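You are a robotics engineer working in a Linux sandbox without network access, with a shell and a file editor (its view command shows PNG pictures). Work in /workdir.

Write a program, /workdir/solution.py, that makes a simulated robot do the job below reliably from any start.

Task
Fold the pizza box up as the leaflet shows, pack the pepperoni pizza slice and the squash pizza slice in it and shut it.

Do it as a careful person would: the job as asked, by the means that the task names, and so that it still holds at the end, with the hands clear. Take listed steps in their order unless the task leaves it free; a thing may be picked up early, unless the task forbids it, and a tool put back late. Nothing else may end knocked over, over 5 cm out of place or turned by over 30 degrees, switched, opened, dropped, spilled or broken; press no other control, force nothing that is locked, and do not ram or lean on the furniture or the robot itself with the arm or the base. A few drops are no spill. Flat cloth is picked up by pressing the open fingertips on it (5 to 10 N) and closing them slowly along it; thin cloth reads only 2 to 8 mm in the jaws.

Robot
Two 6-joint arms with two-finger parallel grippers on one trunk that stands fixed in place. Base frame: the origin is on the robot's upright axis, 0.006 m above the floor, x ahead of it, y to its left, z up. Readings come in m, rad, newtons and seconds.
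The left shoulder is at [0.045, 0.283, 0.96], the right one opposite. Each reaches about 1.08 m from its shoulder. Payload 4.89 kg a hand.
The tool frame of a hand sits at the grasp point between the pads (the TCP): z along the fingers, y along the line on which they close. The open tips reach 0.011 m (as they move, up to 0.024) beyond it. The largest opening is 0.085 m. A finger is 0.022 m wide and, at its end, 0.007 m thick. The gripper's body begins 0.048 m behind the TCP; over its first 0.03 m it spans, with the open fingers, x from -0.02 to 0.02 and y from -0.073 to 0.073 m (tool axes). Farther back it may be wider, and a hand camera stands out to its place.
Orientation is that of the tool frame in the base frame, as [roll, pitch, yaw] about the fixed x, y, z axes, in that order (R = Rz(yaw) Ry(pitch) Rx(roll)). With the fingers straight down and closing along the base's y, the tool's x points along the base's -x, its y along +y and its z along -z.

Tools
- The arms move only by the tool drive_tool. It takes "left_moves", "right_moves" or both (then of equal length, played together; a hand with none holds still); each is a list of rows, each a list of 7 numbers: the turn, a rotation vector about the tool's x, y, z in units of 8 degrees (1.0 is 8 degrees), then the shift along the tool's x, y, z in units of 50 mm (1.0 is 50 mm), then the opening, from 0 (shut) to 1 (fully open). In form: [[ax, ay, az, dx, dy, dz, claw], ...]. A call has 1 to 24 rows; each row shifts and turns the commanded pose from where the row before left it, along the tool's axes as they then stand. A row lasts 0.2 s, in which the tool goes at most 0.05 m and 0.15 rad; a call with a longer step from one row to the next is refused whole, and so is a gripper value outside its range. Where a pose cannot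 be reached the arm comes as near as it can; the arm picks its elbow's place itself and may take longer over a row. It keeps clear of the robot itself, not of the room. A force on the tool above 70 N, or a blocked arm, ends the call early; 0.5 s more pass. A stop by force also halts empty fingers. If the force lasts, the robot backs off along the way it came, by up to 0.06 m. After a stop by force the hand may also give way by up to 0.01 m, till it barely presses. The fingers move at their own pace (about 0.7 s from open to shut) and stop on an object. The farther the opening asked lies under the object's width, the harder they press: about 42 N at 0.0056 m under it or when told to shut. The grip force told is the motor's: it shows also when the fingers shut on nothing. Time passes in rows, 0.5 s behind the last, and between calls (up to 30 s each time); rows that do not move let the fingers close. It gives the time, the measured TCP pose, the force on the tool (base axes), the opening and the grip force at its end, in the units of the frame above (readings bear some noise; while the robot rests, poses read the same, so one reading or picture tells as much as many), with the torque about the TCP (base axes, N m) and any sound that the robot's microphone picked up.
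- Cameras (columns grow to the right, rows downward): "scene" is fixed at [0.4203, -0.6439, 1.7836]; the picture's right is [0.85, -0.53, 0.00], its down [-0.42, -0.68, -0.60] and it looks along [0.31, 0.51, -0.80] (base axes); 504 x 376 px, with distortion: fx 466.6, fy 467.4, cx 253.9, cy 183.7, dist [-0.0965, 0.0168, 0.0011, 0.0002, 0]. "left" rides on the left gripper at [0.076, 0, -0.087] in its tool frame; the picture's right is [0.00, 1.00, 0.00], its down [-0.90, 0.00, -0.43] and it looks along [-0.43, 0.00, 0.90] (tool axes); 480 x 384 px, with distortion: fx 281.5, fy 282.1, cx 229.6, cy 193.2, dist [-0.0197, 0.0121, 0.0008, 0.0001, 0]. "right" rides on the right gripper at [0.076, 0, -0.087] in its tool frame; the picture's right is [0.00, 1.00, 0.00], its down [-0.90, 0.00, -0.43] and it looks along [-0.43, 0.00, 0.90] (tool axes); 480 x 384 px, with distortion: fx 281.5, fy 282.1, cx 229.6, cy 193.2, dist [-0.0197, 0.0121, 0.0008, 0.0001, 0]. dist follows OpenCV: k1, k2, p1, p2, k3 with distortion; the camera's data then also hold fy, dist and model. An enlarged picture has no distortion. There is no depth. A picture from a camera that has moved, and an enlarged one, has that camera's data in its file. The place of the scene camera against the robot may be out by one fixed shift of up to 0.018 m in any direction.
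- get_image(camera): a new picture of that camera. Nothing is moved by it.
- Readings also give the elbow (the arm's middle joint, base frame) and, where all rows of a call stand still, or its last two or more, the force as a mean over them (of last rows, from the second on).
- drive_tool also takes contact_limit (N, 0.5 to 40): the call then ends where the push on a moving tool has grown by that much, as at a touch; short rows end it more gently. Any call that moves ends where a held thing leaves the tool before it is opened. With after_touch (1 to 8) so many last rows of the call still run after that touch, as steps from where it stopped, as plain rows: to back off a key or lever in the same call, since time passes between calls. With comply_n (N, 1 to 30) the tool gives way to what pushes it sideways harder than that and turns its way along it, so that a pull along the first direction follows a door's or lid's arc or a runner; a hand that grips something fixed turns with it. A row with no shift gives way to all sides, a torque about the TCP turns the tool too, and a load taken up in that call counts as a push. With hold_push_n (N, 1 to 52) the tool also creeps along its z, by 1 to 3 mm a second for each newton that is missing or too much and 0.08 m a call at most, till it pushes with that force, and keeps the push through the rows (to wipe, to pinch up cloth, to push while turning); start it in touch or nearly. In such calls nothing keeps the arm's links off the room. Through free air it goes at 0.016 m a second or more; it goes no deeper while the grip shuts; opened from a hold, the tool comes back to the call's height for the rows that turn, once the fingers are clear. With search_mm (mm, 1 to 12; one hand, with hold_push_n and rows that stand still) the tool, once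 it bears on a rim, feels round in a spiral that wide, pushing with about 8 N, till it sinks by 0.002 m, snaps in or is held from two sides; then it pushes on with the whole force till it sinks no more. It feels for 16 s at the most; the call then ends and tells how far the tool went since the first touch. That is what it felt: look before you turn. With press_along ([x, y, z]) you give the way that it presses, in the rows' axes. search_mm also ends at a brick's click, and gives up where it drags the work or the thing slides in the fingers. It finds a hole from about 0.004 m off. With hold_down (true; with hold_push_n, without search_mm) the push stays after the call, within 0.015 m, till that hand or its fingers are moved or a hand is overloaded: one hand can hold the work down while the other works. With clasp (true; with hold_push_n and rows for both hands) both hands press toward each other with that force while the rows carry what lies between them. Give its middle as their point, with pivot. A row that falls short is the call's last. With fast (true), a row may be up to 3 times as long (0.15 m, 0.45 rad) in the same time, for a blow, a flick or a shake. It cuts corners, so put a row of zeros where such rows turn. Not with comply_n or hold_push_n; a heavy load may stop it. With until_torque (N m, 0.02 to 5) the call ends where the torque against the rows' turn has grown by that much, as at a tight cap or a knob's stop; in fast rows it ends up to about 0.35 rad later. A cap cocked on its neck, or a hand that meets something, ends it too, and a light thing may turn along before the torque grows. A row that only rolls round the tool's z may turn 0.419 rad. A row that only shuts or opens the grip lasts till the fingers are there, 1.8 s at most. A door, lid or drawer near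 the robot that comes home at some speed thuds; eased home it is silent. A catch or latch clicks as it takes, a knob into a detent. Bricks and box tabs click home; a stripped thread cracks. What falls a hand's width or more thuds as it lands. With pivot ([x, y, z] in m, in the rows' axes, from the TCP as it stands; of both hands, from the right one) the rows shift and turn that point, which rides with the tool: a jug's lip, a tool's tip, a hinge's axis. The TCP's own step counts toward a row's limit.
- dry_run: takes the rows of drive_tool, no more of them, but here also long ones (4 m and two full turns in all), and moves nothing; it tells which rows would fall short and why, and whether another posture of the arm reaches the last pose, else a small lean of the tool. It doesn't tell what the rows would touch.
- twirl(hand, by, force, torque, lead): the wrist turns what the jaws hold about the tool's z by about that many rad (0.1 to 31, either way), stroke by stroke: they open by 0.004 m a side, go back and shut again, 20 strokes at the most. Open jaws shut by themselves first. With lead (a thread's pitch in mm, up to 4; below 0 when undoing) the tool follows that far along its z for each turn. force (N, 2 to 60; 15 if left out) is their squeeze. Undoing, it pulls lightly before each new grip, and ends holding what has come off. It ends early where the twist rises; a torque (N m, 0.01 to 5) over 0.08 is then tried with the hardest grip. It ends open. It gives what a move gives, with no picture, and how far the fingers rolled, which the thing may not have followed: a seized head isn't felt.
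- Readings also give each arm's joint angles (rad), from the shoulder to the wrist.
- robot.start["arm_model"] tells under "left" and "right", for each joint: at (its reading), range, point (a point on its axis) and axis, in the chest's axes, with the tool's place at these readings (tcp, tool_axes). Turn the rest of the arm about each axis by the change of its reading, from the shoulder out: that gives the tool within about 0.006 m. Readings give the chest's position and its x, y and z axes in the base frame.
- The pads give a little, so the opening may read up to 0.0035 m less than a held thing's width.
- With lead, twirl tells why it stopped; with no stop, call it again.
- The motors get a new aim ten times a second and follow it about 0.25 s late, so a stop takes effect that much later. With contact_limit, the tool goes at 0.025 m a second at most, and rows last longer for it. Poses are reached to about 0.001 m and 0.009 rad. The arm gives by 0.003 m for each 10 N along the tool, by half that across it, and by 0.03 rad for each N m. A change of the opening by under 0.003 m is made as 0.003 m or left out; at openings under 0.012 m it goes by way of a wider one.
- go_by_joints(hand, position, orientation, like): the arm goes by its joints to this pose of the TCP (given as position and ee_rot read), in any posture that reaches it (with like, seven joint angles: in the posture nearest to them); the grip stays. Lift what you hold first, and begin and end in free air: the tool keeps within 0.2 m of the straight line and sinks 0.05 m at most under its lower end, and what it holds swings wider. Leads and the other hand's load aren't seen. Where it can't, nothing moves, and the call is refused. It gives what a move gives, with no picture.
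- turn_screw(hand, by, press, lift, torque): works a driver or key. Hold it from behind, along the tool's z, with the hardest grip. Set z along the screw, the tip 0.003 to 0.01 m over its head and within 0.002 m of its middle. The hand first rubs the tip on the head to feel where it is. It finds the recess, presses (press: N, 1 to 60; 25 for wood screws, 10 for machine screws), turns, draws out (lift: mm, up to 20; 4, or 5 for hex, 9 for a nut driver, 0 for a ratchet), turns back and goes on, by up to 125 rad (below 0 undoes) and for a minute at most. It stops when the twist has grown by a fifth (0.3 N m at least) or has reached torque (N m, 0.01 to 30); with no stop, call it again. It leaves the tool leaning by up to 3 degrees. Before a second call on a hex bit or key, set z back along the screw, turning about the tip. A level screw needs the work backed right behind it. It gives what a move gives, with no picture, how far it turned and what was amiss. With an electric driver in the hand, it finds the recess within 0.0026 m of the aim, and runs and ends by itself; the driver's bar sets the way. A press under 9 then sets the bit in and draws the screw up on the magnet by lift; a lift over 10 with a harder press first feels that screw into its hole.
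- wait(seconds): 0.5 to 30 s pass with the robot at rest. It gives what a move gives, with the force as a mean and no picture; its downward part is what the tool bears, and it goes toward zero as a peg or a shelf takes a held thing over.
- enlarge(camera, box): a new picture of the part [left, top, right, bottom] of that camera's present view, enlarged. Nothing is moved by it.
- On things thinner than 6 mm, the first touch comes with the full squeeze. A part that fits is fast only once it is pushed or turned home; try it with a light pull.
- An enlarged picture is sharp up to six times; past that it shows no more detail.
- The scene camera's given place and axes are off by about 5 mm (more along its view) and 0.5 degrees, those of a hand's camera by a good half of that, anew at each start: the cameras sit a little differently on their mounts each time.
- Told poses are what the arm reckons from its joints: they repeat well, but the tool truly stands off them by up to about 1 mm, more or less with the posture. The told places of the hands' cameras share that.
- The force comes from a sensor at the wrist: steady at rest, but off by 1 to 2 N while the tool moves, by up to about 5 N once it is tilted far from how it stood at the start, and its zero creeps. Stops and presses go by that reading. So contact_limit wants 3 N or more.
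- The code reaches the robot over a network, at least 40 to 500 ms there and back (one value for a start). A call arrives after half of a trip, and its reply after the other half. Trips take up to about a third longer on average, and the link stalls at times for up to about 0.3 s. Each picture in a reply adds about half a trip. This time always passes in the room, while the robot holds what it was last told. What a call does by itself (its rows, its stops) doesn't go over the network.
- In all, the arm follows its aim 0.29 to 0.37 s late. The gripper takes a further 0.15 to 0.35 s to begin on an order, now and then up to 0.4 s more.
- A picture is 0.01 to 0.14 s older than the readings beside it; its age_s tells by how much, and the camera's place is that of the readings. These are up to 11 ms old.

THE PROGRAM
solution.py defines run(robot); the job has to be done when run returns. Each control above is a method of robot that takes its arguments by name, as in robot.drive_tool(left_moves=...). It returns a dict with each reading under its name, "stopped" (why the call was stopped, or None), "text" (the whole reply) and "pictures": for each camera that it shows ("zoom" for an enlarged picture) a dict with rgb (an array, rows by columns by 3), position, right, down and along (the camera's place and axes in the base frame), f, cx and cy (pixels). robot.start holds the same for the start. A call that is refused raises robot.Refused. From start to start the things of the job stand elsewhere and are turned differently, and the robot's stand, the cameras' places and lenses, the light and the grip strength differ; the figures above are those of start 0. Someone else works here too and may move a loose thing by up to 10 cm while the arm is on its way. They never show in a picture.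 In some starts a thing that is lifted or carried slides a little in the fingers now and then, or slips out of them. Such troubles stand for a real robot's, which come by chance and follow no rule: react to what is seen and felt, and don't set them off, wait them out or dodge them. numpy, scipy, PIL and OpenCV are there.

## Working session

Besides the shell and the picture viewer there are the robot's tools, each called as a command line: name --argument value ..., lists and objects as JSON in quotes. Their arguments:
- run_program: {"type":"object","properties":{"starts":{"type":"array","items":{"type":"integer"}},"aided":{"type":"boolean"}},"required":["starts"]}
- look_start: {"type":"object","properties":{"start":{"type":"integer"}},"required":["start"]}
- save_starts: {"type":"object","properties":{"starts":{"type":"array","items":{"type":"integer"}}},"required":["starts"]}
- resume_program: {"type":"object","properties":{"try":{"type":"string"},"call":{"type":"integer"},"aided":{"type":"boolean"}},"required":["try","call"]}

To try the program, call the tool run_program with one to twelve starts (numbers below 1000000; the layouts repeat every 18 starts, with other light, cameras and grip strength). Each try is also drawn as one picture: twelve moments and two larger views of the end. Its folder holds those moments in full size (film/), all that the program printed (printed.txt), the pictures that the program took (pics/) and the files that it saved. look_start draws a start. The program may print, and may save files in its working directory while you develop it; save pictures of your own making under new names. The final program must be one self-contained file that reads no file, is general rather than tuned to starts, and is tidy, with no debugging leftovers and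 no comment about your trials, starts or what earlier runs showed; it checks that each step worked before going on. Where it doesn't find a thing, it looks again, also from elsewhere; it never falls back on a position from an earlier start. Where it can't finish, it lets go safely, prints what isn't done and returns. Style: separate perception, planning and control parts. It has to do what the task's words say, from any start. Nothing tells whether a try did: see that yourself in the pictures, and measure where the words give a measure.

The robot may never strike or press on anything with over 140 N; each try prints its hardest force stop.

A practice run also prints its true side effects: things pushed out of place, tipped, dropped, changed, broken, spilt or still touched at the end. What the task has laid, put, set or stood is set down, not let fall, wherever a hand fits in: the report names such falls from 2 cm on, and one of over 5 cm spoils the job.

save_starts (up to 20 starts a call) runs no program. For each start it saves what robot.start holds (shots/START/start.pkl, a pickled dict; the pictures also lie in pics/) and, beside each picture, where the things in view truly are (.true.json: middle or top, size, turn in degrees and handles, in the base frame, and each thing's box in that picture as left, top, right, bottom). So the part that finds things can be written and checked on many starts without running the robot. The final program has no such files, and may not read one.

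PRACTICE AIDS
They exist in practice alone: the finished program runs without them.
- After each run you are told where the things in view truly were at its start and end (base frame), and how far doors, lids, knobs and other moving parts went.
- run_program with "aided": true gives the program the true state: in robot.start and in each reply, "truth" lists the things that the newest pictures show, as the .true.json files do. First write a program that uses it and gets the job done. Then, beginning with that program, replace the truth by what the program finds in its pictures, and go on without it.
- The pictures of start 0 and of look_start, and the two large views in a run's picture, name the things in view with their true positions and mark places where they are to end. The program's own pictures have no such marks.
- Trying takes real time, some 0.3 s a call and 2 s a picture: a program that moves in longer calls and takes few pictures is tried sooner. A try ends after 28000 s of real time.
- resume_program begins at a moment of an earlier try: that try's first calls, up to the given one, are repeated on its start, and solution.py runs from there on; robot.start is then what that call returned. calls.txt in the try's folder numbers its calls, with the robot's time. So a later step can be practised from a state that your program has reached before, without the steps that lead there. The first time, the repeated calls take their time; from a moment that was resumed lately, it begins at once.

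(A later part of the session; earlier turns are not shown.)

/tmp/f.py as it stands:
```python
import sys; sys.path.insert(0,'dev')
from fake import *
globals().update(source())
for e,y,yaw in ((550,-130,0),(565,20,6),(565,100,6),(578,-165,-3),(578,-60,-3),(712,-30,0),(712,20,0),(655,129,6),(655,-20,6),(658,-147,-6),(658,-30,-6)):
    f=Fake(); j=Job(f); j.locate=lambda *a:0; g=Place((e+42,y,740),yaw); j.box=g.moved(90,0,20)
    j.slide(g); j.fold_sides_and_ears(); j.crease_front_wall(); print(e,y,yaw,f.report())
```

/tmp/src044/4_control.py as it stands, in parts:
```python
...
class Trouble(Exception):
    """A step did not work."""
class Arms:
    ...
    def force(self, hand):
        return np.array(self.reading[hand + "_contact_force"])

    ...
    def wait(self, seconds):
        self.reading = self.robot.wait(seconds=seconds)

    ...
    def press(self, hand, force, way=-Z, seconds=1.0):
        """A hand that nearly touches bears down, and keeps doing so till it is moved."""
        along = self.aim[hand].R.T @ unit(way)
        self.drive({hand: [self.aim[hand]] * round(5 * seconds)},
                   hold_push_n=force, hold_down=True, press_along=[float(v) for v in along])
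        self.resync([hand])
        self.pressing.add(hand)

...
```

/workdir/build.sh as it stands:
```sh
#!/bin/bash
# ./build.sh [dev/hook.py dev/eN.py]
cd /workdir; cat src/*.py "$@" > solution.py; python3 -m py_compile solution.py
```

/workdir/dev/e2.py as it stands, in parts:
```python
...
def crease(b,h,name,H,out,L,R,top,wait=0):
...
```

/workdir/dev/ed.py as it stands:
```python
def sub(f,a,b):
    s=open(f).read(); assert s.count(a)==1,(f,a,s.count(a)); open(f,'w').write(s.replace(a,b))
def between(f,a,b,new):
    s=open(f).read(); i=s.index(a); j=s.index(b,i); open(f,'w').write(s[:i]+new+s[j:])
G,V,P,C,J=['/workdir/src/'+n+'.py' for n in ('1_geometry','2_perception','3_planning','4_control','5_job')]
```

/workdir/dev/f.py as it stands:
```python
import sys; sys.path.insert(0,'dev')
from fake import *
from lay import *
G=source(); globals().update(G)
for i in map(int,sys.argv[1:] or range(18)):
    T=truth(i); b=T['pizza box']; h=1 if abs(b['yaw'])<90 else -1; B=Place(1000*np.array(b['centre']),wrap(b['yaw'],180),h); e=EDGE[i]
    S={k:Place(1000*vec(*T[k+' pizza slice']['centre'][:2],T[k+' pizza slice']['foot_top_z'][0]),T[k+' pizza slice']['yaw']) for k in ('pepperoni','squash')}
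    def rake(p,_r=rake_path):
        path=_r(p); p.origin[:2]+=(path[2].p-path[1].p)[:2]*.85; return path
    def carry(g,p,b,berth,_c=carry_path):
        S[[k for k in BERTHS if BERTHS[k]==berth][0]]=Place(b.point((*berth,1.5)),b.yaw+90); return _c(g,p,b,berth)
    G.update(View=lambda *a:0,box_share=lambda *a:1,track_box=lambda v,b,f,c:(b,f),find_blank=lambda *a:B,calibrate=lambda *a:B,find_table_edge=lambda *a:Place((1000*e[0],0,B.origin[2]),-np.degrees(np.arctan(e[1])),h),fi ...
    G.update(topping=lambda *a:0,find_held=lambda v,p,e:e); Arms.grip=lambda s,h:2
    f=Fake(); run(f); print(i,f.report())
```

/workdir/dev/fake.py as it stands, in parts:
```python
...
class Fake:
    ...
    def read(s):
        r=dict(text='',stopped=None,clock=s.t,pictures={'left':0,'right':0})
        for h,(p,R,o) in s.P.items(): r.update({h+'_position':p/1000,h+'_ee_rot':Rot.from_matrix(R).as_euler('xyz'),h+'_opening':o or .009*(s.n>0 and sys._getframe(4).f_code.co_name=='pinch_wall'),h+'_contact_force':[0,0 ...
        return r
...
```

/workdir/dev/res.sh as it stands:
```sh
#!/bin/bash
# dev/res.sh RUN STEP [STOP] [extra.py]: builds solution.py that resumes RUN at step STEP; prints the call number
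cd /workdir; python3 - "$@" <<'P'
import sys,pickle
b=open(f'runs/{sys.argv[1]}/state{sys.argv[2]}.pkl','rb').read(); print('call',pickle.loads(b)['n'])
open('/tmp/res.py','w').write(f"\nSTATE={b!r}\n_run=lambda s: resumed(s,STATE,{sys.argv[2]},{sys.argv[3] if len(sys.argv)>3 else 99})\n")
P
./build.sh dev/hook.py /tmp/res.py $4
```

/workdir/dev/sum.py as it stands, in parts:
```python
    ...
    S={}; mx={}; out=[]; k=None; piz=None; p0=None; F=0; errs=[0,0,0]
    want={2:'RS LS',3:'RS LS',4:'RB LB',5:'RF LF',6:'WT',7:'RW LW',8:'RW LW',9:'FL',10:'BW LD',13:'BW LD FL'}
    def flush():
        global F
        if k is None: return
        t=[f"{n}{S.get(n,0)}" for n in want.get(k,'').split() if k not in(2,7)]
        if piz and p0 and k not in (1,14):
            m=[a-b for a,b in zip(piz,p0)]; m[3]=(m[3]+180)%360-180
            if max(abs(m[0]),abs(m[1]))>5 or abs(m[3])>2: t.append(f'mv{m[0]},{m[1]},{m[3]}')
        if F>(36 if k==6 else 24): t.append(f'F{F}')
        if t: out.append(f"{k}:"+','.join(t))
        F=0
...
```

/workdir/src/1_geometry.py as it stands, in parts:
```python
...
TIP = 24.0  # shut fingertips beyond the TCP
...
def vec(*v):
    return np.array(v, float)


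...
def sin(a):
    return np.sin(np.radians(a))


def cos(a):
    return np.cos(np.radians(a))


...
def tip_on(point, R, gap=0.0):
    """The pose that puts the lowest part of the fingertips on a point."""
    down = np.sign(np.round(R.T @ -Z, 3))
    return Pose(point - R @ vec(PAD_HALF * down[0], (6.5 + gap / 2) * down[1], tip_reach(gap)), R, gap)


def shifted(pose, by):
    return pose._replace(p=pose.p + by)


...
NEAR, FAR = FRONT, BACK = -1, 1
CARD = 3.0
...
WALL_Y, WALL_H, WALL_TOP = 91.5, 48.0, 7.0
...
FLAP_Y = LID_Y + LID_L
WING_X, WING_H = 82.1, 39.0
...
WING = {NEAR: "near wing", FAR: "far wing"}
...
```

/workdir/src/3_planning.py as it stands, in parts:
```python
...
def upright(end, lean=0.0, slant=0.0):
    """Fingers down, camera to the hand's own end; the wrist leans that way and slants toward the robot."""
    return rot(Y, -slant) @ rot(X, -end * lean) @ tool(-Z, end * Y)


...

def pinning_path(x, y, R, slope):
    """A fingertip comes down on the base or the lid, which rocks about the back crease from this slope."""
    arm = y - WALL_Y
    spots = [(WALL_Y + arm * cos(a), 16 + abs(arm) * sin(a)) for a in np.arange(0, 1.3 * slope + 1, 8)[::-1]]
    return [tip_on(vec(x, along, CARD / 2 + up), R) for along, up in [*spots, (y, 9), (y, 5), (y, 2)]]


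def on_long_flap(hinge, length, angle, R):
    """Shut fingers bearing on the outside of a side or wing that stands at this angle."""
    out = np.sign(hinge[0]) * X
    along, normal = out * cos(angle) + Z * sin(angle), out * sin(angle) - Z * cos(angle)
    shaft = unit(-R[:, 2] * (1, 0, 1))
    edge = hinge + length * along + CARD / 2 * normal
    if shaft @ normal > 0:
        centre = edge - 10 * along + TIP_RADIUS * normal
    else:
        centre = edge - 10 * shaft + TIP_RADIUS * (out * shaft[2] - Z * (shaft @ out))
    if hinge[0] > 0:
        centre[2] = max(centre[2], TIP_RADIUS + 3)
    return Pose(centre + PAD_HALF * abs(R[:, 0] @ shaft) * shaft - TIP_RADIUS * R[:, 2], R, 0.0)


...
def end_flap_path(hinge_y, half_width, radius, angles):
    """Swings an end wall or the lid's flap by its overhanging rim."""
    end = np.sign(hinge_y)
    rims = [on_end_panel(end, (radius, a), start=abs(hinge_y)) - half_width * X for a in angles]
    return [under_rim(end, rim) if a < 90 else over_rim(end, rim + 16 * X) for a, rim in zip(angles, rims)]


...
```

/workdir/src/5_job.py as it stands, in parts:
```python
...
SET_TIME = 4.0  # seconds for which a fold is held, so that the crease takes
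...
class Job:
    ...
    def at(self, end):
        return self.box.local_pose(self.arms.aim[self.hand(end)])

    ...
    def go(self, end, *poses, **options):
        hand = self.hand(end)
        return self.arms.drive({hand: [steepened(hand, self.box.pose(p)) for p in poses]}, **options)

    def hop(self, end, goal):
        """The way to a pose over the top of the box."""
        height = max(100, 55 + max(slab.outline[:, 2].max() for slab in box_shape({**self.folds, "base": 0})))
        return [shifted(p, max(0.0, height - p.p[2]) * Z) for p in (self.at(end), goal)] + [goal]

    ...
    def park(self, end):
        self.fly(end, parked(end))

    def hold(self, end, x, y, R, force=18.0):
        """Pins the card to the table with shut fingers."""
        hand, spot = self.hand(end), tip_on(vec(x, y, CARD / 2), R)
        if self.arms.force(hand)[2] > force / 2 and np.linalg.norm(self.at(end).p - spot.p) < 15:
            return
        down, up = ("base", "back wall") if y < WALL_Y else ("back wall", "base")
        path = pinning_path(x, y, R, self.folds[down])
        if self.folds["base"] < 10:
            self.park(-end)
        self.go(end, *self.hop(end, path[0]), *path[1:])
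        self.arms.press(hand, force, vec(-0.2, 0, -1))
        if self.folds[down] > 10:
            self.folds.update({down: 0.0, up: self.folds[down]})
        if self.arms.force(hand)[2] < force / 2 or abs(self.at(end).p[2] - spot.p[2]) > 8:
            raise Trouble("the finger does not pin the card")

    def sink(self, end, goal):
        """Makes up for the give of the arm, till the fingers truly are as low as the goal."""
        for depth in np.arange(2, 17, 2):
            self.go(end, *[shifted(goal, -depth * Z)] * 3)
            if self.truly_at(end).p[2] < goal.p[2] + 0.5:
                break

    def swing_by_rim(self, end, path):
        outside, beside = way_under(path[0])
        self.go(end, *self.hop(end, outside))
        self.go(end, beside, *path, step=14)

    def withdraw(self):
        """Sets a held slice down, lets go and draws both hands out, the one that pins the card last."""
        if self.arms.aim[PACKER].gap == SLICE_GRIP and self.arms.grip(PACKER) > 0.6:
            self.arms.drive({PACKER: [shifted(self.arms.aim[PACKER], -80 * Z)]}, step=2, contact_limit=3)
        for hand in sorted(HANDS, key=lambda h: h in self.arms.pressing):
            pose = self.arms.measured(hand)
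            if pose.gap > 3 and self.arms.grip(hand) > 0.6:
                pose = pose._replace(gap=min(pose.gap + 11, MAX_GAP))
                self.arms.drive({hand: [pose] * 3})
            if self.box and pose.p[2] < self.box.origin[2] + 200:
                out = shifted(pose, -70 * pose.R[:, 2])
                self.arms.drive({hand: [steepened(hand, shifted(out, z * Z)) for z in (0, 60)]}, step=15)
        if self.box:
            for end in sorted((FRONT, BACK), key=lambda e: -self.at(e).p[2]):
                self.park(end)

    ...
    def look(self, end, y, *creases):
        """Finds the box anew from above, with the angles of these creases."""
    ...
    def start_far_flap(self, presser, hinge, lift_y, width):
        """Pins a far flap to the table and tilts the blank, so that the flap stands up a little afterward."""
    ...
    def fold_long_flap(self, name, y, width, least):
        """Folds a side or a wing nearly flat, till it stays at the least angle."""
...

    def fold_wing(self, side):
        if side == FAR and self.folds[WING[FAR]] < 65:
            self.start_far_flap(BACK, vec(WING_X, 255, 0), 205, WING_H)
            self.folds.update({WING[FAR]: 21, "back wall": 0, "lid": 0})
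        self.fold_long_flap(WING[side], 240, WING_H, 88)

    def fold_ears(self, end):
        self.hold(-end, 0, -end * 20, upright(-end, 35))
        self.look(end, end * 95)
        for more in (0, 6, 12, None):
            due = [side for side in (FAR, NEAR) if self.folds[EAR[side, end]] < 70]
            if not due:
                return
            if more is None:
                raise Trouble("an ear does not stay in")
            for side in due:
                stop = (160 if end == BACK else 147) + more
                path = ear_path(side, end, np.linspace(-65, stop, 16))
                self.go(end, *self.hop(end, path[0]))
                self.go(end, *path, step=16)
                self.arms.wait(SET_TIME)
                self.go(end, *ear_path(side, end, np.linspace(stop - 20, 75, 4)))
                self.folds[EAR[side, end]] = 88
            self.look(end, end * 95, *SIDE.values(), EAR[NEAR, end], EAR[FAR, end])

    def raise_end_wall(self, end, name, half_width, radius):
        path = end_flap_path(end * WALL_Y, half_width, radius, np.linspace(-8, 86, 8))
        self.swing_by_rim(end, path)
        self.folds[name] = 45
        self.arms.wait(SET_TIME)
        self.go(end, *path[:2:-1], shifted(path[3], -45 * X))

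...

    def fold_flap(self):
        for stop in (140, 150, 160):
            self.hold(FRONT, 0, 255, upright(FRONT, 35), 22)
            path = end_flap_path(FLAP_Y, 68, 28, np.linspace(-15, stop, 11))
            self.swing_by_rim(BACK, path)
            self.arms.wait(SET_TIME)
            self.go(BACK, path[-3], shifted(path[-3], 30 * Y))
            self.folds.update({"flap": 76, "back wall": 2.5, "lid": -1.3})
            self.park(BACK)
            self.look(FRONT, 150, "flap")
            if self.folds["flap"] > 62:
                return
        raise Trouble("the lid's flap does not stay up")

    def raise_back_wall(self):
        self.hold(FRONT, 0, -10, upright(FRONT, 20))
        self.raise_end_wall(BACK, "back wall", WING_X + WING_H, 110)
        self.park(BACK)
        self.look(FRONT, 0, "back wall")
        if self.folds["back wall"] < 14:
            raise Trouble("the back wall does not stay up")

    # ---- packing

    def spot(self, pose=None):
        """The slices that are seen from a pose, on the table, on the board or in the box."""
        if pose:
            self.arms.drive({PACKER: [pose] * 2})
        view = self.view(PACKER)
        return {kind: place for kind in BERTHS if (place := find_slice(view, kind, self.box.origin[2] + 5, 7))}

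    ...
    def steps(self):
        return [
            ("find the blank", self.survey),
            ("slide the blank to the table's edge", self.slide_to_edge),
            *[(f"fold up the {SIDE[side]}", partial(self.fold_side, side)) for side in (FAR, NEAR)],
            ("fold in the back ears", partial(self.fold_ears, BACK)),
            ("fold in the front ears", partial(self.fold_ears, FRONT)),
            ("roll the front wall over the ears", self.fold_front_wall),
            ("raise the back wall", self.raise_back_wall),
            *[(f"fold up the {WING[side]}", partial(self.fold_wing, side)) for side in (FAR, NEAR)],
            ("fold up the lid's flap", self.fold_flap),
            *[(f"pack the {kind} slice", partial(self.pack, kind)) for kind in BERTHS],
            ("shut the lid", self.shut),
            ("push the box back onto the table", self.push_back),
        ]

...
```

View /workdir/v/a.png

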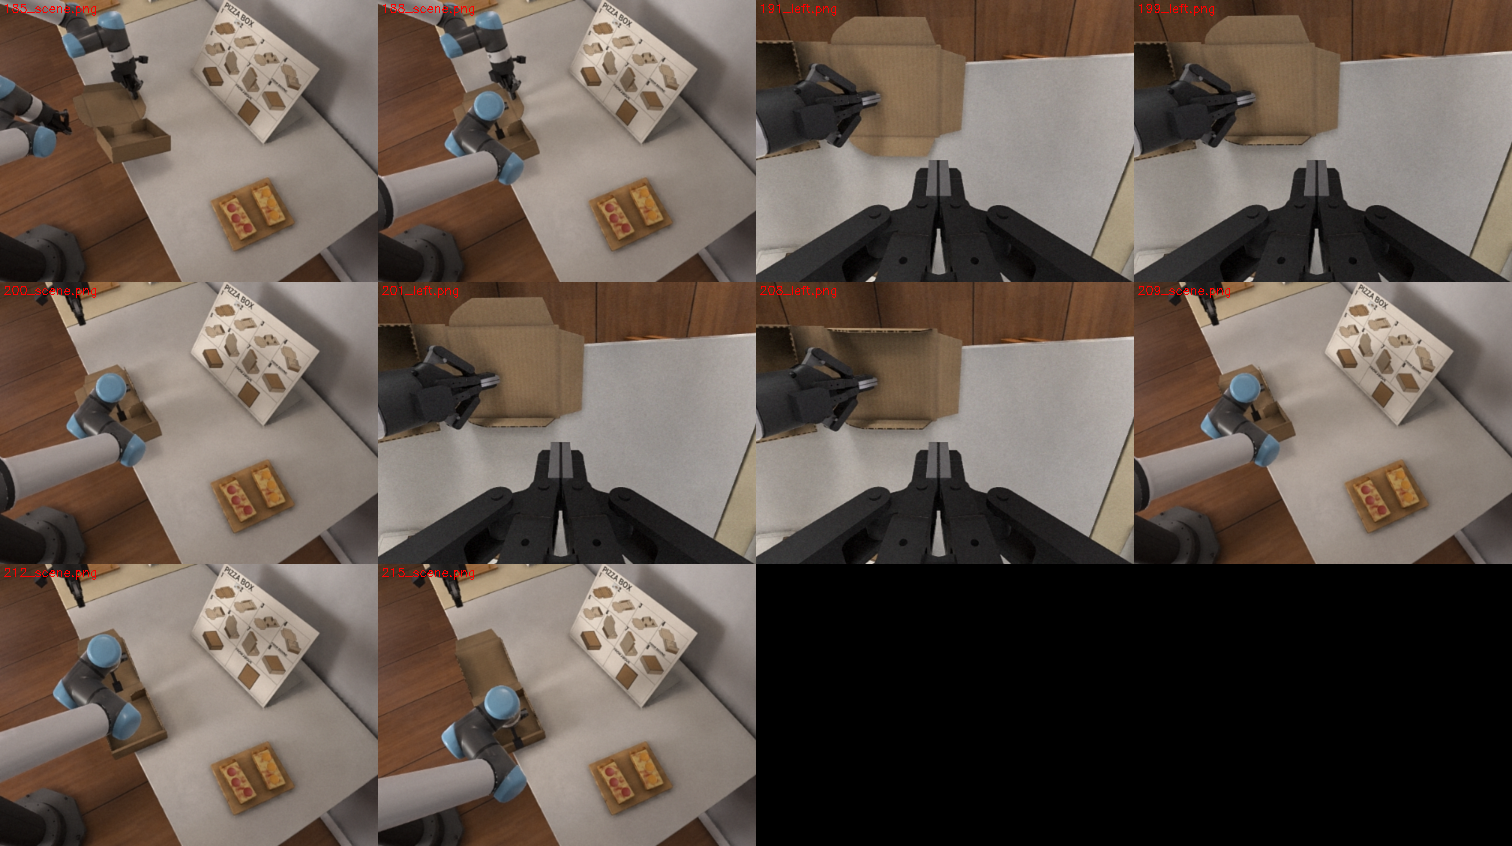

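```bash
cd /workdir; cat > /tmp/e.py <<'E'
exec(open('/workdir/dev/ed.py').read())
between(P,'def pinning_path(','def on_long_flap(','''def rocking_path(x, y, R, slope):
    """A fingertip stays just over a spot of the card while that rises to a slope about the back crease."""
    arm = y - WALL_Y
    return [tip_on(vec(x, WALL_Y + arm * cos(a), 18 + arm * sin(a)), R) for a in np.arange(0, 1.3 * slope + 1, 8)]


''')
between(J,'    def hold(self, end, x, y, R, force=18.0):','    def sink(self','''    def rock_onto(self, panel):
        bend = self.folds["base"] + self.folds["back wall"]
        self.folds.update({"base": bend, "back wall": bend, panel: 0.0})

    def hold(self, end, x, y, R, force=18.0):
        """Pins the card to the table with shut fingers. Where that is the raised lid, the base rocks up."""
        hand, spot, on_lid = self.hand(end), tip_on(vec(x, y, CARD / 2), R), y > WALL_Y
        if self.arms.force(hand)[2] > force / 2 and np.linalg.norm(self.at(end).p - spot.p) < 15:
            return
        self.park(-end)
        *path, top = rocking_path(x, y, R, on_lid * self.folds["back wall"])
        self.go(end, *self.hop(end, top), *path[::-1], *[shifted(spot, z * Z) for z in (9, 5, 2)])
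        self.arms.press(hand, force, vec(-0.2, 0, -1))
        self.rock_onto("back wall" if on_lid else "base")
        if self.arms.force(hand)[2] < force / 2 or abs(self.at(end).p[2] - spot.p[2]) > 8:
            raise Trouble("the finger does not pin the card")

    def release_lid(self, end):
        """The finger rises with the lid, so that the base comes down gently."""
        p, R, _ = self.at(end)
        self.rock_onto("base")
        self.go(end, *rocking_path(*(p + TIP * R[:, 2])[:2], R, self.folds["back wall"])[1:], step=14)

''')
s=open(J).read().replace('on_lid = self','lid = self').replace('R, on_lid * self','R, lid * self').replace('if on_lid else','if lid else'); open(J,'w').write(s)
sub(J,'''        if self.box:
            for end in sorted((FRONT, BACK), key=lambda e: -self.at(e).p[2]):''','''        self.rock_onto("base")
        if self.box:
            for end in sorted((FRONT, BACK), key=lambda e: -self.at(e).p[2]):''')
between(J,'    def fold_wing(self, side):','    def fold_ears(','')
between(J,'    def fold_flap(self):','    # ---- packing','''    def raise_lid(self):
        """Stands the back wall up with the lid on it; they sink back to a slope afterward."""
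        self.hold(FRONT, 0, -10, upright(FRONT, 20))
        self.raise_end_wall(BACK, "back wall", WING_X + WING_H, 110)
        self.park(BACK)
        self.look(FRONT, 60, "back wall")
        if self.folds["back wall"] < 20:
            raise Trouble("the back wall does not stay up")

    def fold_wing(self, side):
        if side == FAR and self.folds[WING[FAR]] < 65:
            self.start_far_flap(BACK, vec(WING_X, 255, 0), 205, WING_H)
            self.release_lid(BACK)
            self.folds[WING[FAR]] = 21
        self.fold_long_flap(WING[side], 240, WING_H, 88)
        self.release_lid(FRONT)

    def fold_flap(self):
        self.hold(FRONT, 0, 255, upright(FRONT, 35), 22)
        self.look(BACK, 365)
        for stop in (140, 150, 160):
            path = end_flap_path(FLAP_Y, 68, 28, np.linspace(-15, stop, 11))
            self.swing_by_rim(BACK, path)
            self.arms.wait(SET_TIME)
            self.go(BACK, path[-3], shifted(path[-3], 30 * Y))
            self.folds["flap"] = 76
            self.look(BACK, 365, "flap")
            if self.folds["flap"] > 62:
                return self.release_lid(FRONT)
        raise Trouble("the lid's flap does not stay up")

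''')
sub(J,'("raise the back wall", self.raise_back_wall)','("raise the back wall and the lid", self.raise_lid)')
E
python3 /tmp/e.py; python3 dev/f.py | awk 'NF>2'; sed -i "s/7:'RW LW',8:'RW LW',9:'FL',10:'BW LD'/7:'BW LD LW',9:'RW LW',10:'FL BW'/; s/if k not in(2,7)/if k!=2/" dev/sum.py; dev/res.sh 044_start33 7
```

```text
1 600s fold_side/fold_long_flap:reach=2.8
call 126
```

resume_program --try "044_start33" --call 126 --aided true

```text
start 33: the program ran to its end; ended at 644 s after 156 calls; force stops 0; side effects: none; picture: runs/049_start33/film.png
truly, at the start (base frame, m): pizza box middle [0.741, 0.014, 0.749], turned 16.0 degrees; pepperoni pizza slice middle [0.863, -0.304, 0.767], turned -86.0 degrees; pizza box inside top [0.74, 0.015, 0.75], turned 16.0 degrees; squash pizza slice middle [0.963, -0.305, 0.767], turned -93.0 degrees; pizza box left lid wing middle [0.582, 0.207, 0.749], turned to 0.0 degrees (shut 90.0, open 0.0); pizza box left back ear middle [0.603, 0.095, 0.749], turned to 0.0 degrees (shut 90.0, open 0.0); pizza box lid middle [0.679, 0.231, 0.749], turned to 0.0 degrees (shut 90.0, open 0.0); pizza box back wall middle [0.709, 0.125, 0.749], turned to -0.0 degrees (shut 90.0, open 0.0); pizza box left side middle [0.634, -0.016, 0.749], turned to 0.0 degrees (shut 90.0, open 0.0); pizza box lid flap middle [0.651, 0.333, 0.749], turned to 0.0 degrees (shut 90.0, open 0.0); pizza box left front ear middle [0.666, -0.129, 0.749], turned to -0.0 degrees (shut 90.0, open 0.0); pizza box right lid wing middle [0.776, 0.262, 0.749], turned to 0.0 degrees (shut 90.0, open 0.0); pizza box right back ear middle [0.816, 0.154, 0.749], turned to 0.0 degrees (shut 90.0, open 0.0); pizza box inner wall middle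 [0.787, -0.15, 0.749], turned to 0.0 degrees (shut 90.0, open 0.0); pizza box wall top middle [0.779, -0.124, 0.749], turned to -0.0 degrees (shut 90.0, open 0.0); pizza box front wall middle [0.772, -0.098, 0.749], turned to -0.0 degrees (shut 90.0, open 0.0)
truly, at the end (base frame, m): pizza box middle [0.708, -0.003, 0.749], turned 2.0 degrees; pizza box inside top [0.708, -0.001, 0.75], turned 2.0 degrees; pizza box lid middle [0.708, 0.004, 0.798], turned to 91.9 degrees (shut 90.0, open 0.0); pizza box wall top middle [0.711, -0.091, 0.796], turned to 92.5 degrees (shut 90.0, open 0.0); pizza box left lid wing middle [0.627, -0.002, 0.779], turned to 94.6 degrees (shut 90.0, open 0.0); pizza box lid flap middle [0.711, -0.083, 0.779], turned to 87.6 degrees (shut 90.0, open 0.0); pizza box right lid wing middle [0.788, 0.004, 0.779], turned to 93.7 degrees (shut 90.0, open 0.0); pizza box left side middle [0.622, -0.006, 0.773], turned to 91.6 degrees (shut 90.0, open 0.0); pizza box inner wall middle [0.711, -0.087, 0.773], turned to 86.7 degrees (shut 90.0, open 0.0); pizza box front wall middle [0.711, -0.095, 0.773], turned to 89.4 degrees (shut 90.0, open 0.0); pizza box right side middle [0.794, 0.0, 0.773], turned to 91.5 degrees (shut 90.0, open 0.0); pizza box back wall middle [0.705, 0.09, 0.773], turned to 87.4 degrees (shut 90.0, open 0.0); pizza box left back ear middle [0.646, 0.083, 0.772], turned to 90.0 degrees (shut 90.0, open 0.0)
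truly, parts that move: pizza box left lid wing turns from 90 (shut) to 0 (open) degrees: 0 at the start, 0 to 162.2 on the way, 94.6 at the end; pizza box left back ear turns from 90 (shut) to 0 (open) degrees: 0 at the start, 0 to 92.8 on the way, 90 at the end; pizza box lid turns from 90 (shut) to 0 (open) degrees: 0 at the start, -8.8 to 92.8 on the way, 91.9 at the end; pizza box back wall turns from 90 (shut) to 0 (open) degrees: -0 at the start, -0 to 90.6 on the way, 87.4 at the end; pizza box left side turns from 90 (shut) to 0 (open) degrees: 0 at the start, 0 to 91.6 on the way, 91.6 at the end; pizza box lid flap turns from 90 (shut) to 0 (open) degrees: 0 at the start, 0 to 135.7 on the way, 87.6 at the end; pizza box left front ear turns from 90 (shut) to 0 (open) degrees: -0 at the start, -0 to -0 on the way, -0 at the end; pizza box right lid wing turns from 90 (shut) to 0 (open) degrees: 0 at the start, 0 to 159.7 on the way, 93.7 at the end
```

```bash
cd /workdir && awk '/== 8/,/== 11/' runs/049*/log.txt | cut -c1-130;  awk '/== 13/,/== 99/' runs/049*/log.txt | cut -c1-130; python3 dev/sum.py 049
```

```text
== 8 fold up the far wing call 137 t 333.1
140 hold BW28 piz[641,8,790,3,27]
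141 hold piz[641,9,792,3,28] L[-1,0,19]
143 swing_by_rim BW30 LW8 RW54 piz[719,15,846,3,63]
145 start_far_flap LW6 RW17 piz[655,13,818,2,34]
146 release_lid RW22 piz[636,8,786,2,24]
147 release_lid piz[636,-1,749,2,0]
149 hold BW28 piz[636,9,789,2,26]
150 hold piz[636,11,792,2,28] R[1,1,18]
154 fold_long_flap RW149 L[4,1,2]
155 sink RW156 L[-1,1,6]
156 sink RW159 L[-1,-1,6]
158 fold_long_flap RW94
161 release_lid piz[636,3,773,2,16]
162 release_lid piz[636,-1,749,2,0]
== 9 fold up the near wing call 162 t 406.6
164 hold piz[635,9,788,2,25]
165 hold piz[635,10,791,2,28] R[2,0,18]
169 swing_by_rim LW155
170 sink LW162 L[0,0,5]
172 fold_long_flap LW95
175 release_lid piz[635,3,773,2,16]
176 release_lid piz[635,-1,749,2,0]
== 10 fold up the lid's flap call 176 t 440.3
178 hold piz[635,8,787,2,25]
179 hold BW26 R[1,0,22]
183 swing_by_rim FL135
185 fold_flap FL78
  look err [ 0.2  2.6 -0.2] f 84/78
188 release_lid piz[635,4,777,2,18]
189 release_lid piz[635,-1,749,2,0]
== 11 pack the pepperoni slice call 189 t 471.6
== 13 shut the lid call 254 t 583.1
  look err [ 1.5 -3.3  0.3]
258 lower_lid BW71 LD5
259 lower_lid BW91 LD64 piz[635,-8,749,2,0] pep[672,-9,760,-88,0] squ[602,-7,760,-87,0]
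261 lower_lid LD70
265 tuck_flap BW86 LD75 FL82
266 tuck_flap LB91 FL97 piz[635,-5,749,2,0] pep[672,-7,760,-88,0] squ[602,-5,760,-87,0]
267 tuck_flap LD80 FL94
268 tuck_flap RB91 LD85 FL91
269 tuck_flap BW88 LD88
270 tuck_flap LD92 FL88
273 shut R[-4,-1,12]
  look err [ 0.9 -2.9 -0.2]
== 14 push the box back onto the table call 277 t 632.9
279 push_back piz[708,-3,749,2,0] pep[745,-6,760,-89,0] squ[675,-2,760,-88,0]
  look err [ 0.5 -3.5 -0.5]
049_start33 7:BW34,LD-1,LW6 8:mv-6,1,-1 9:RW94,LW95 10:FL78,BW26 13:BW88,LD92,FL88 err [1.5, 3.6, 0.5]
```

```bash
cd /workdir; ./build.sh dev/hook.py
```

```text
(no output)
```

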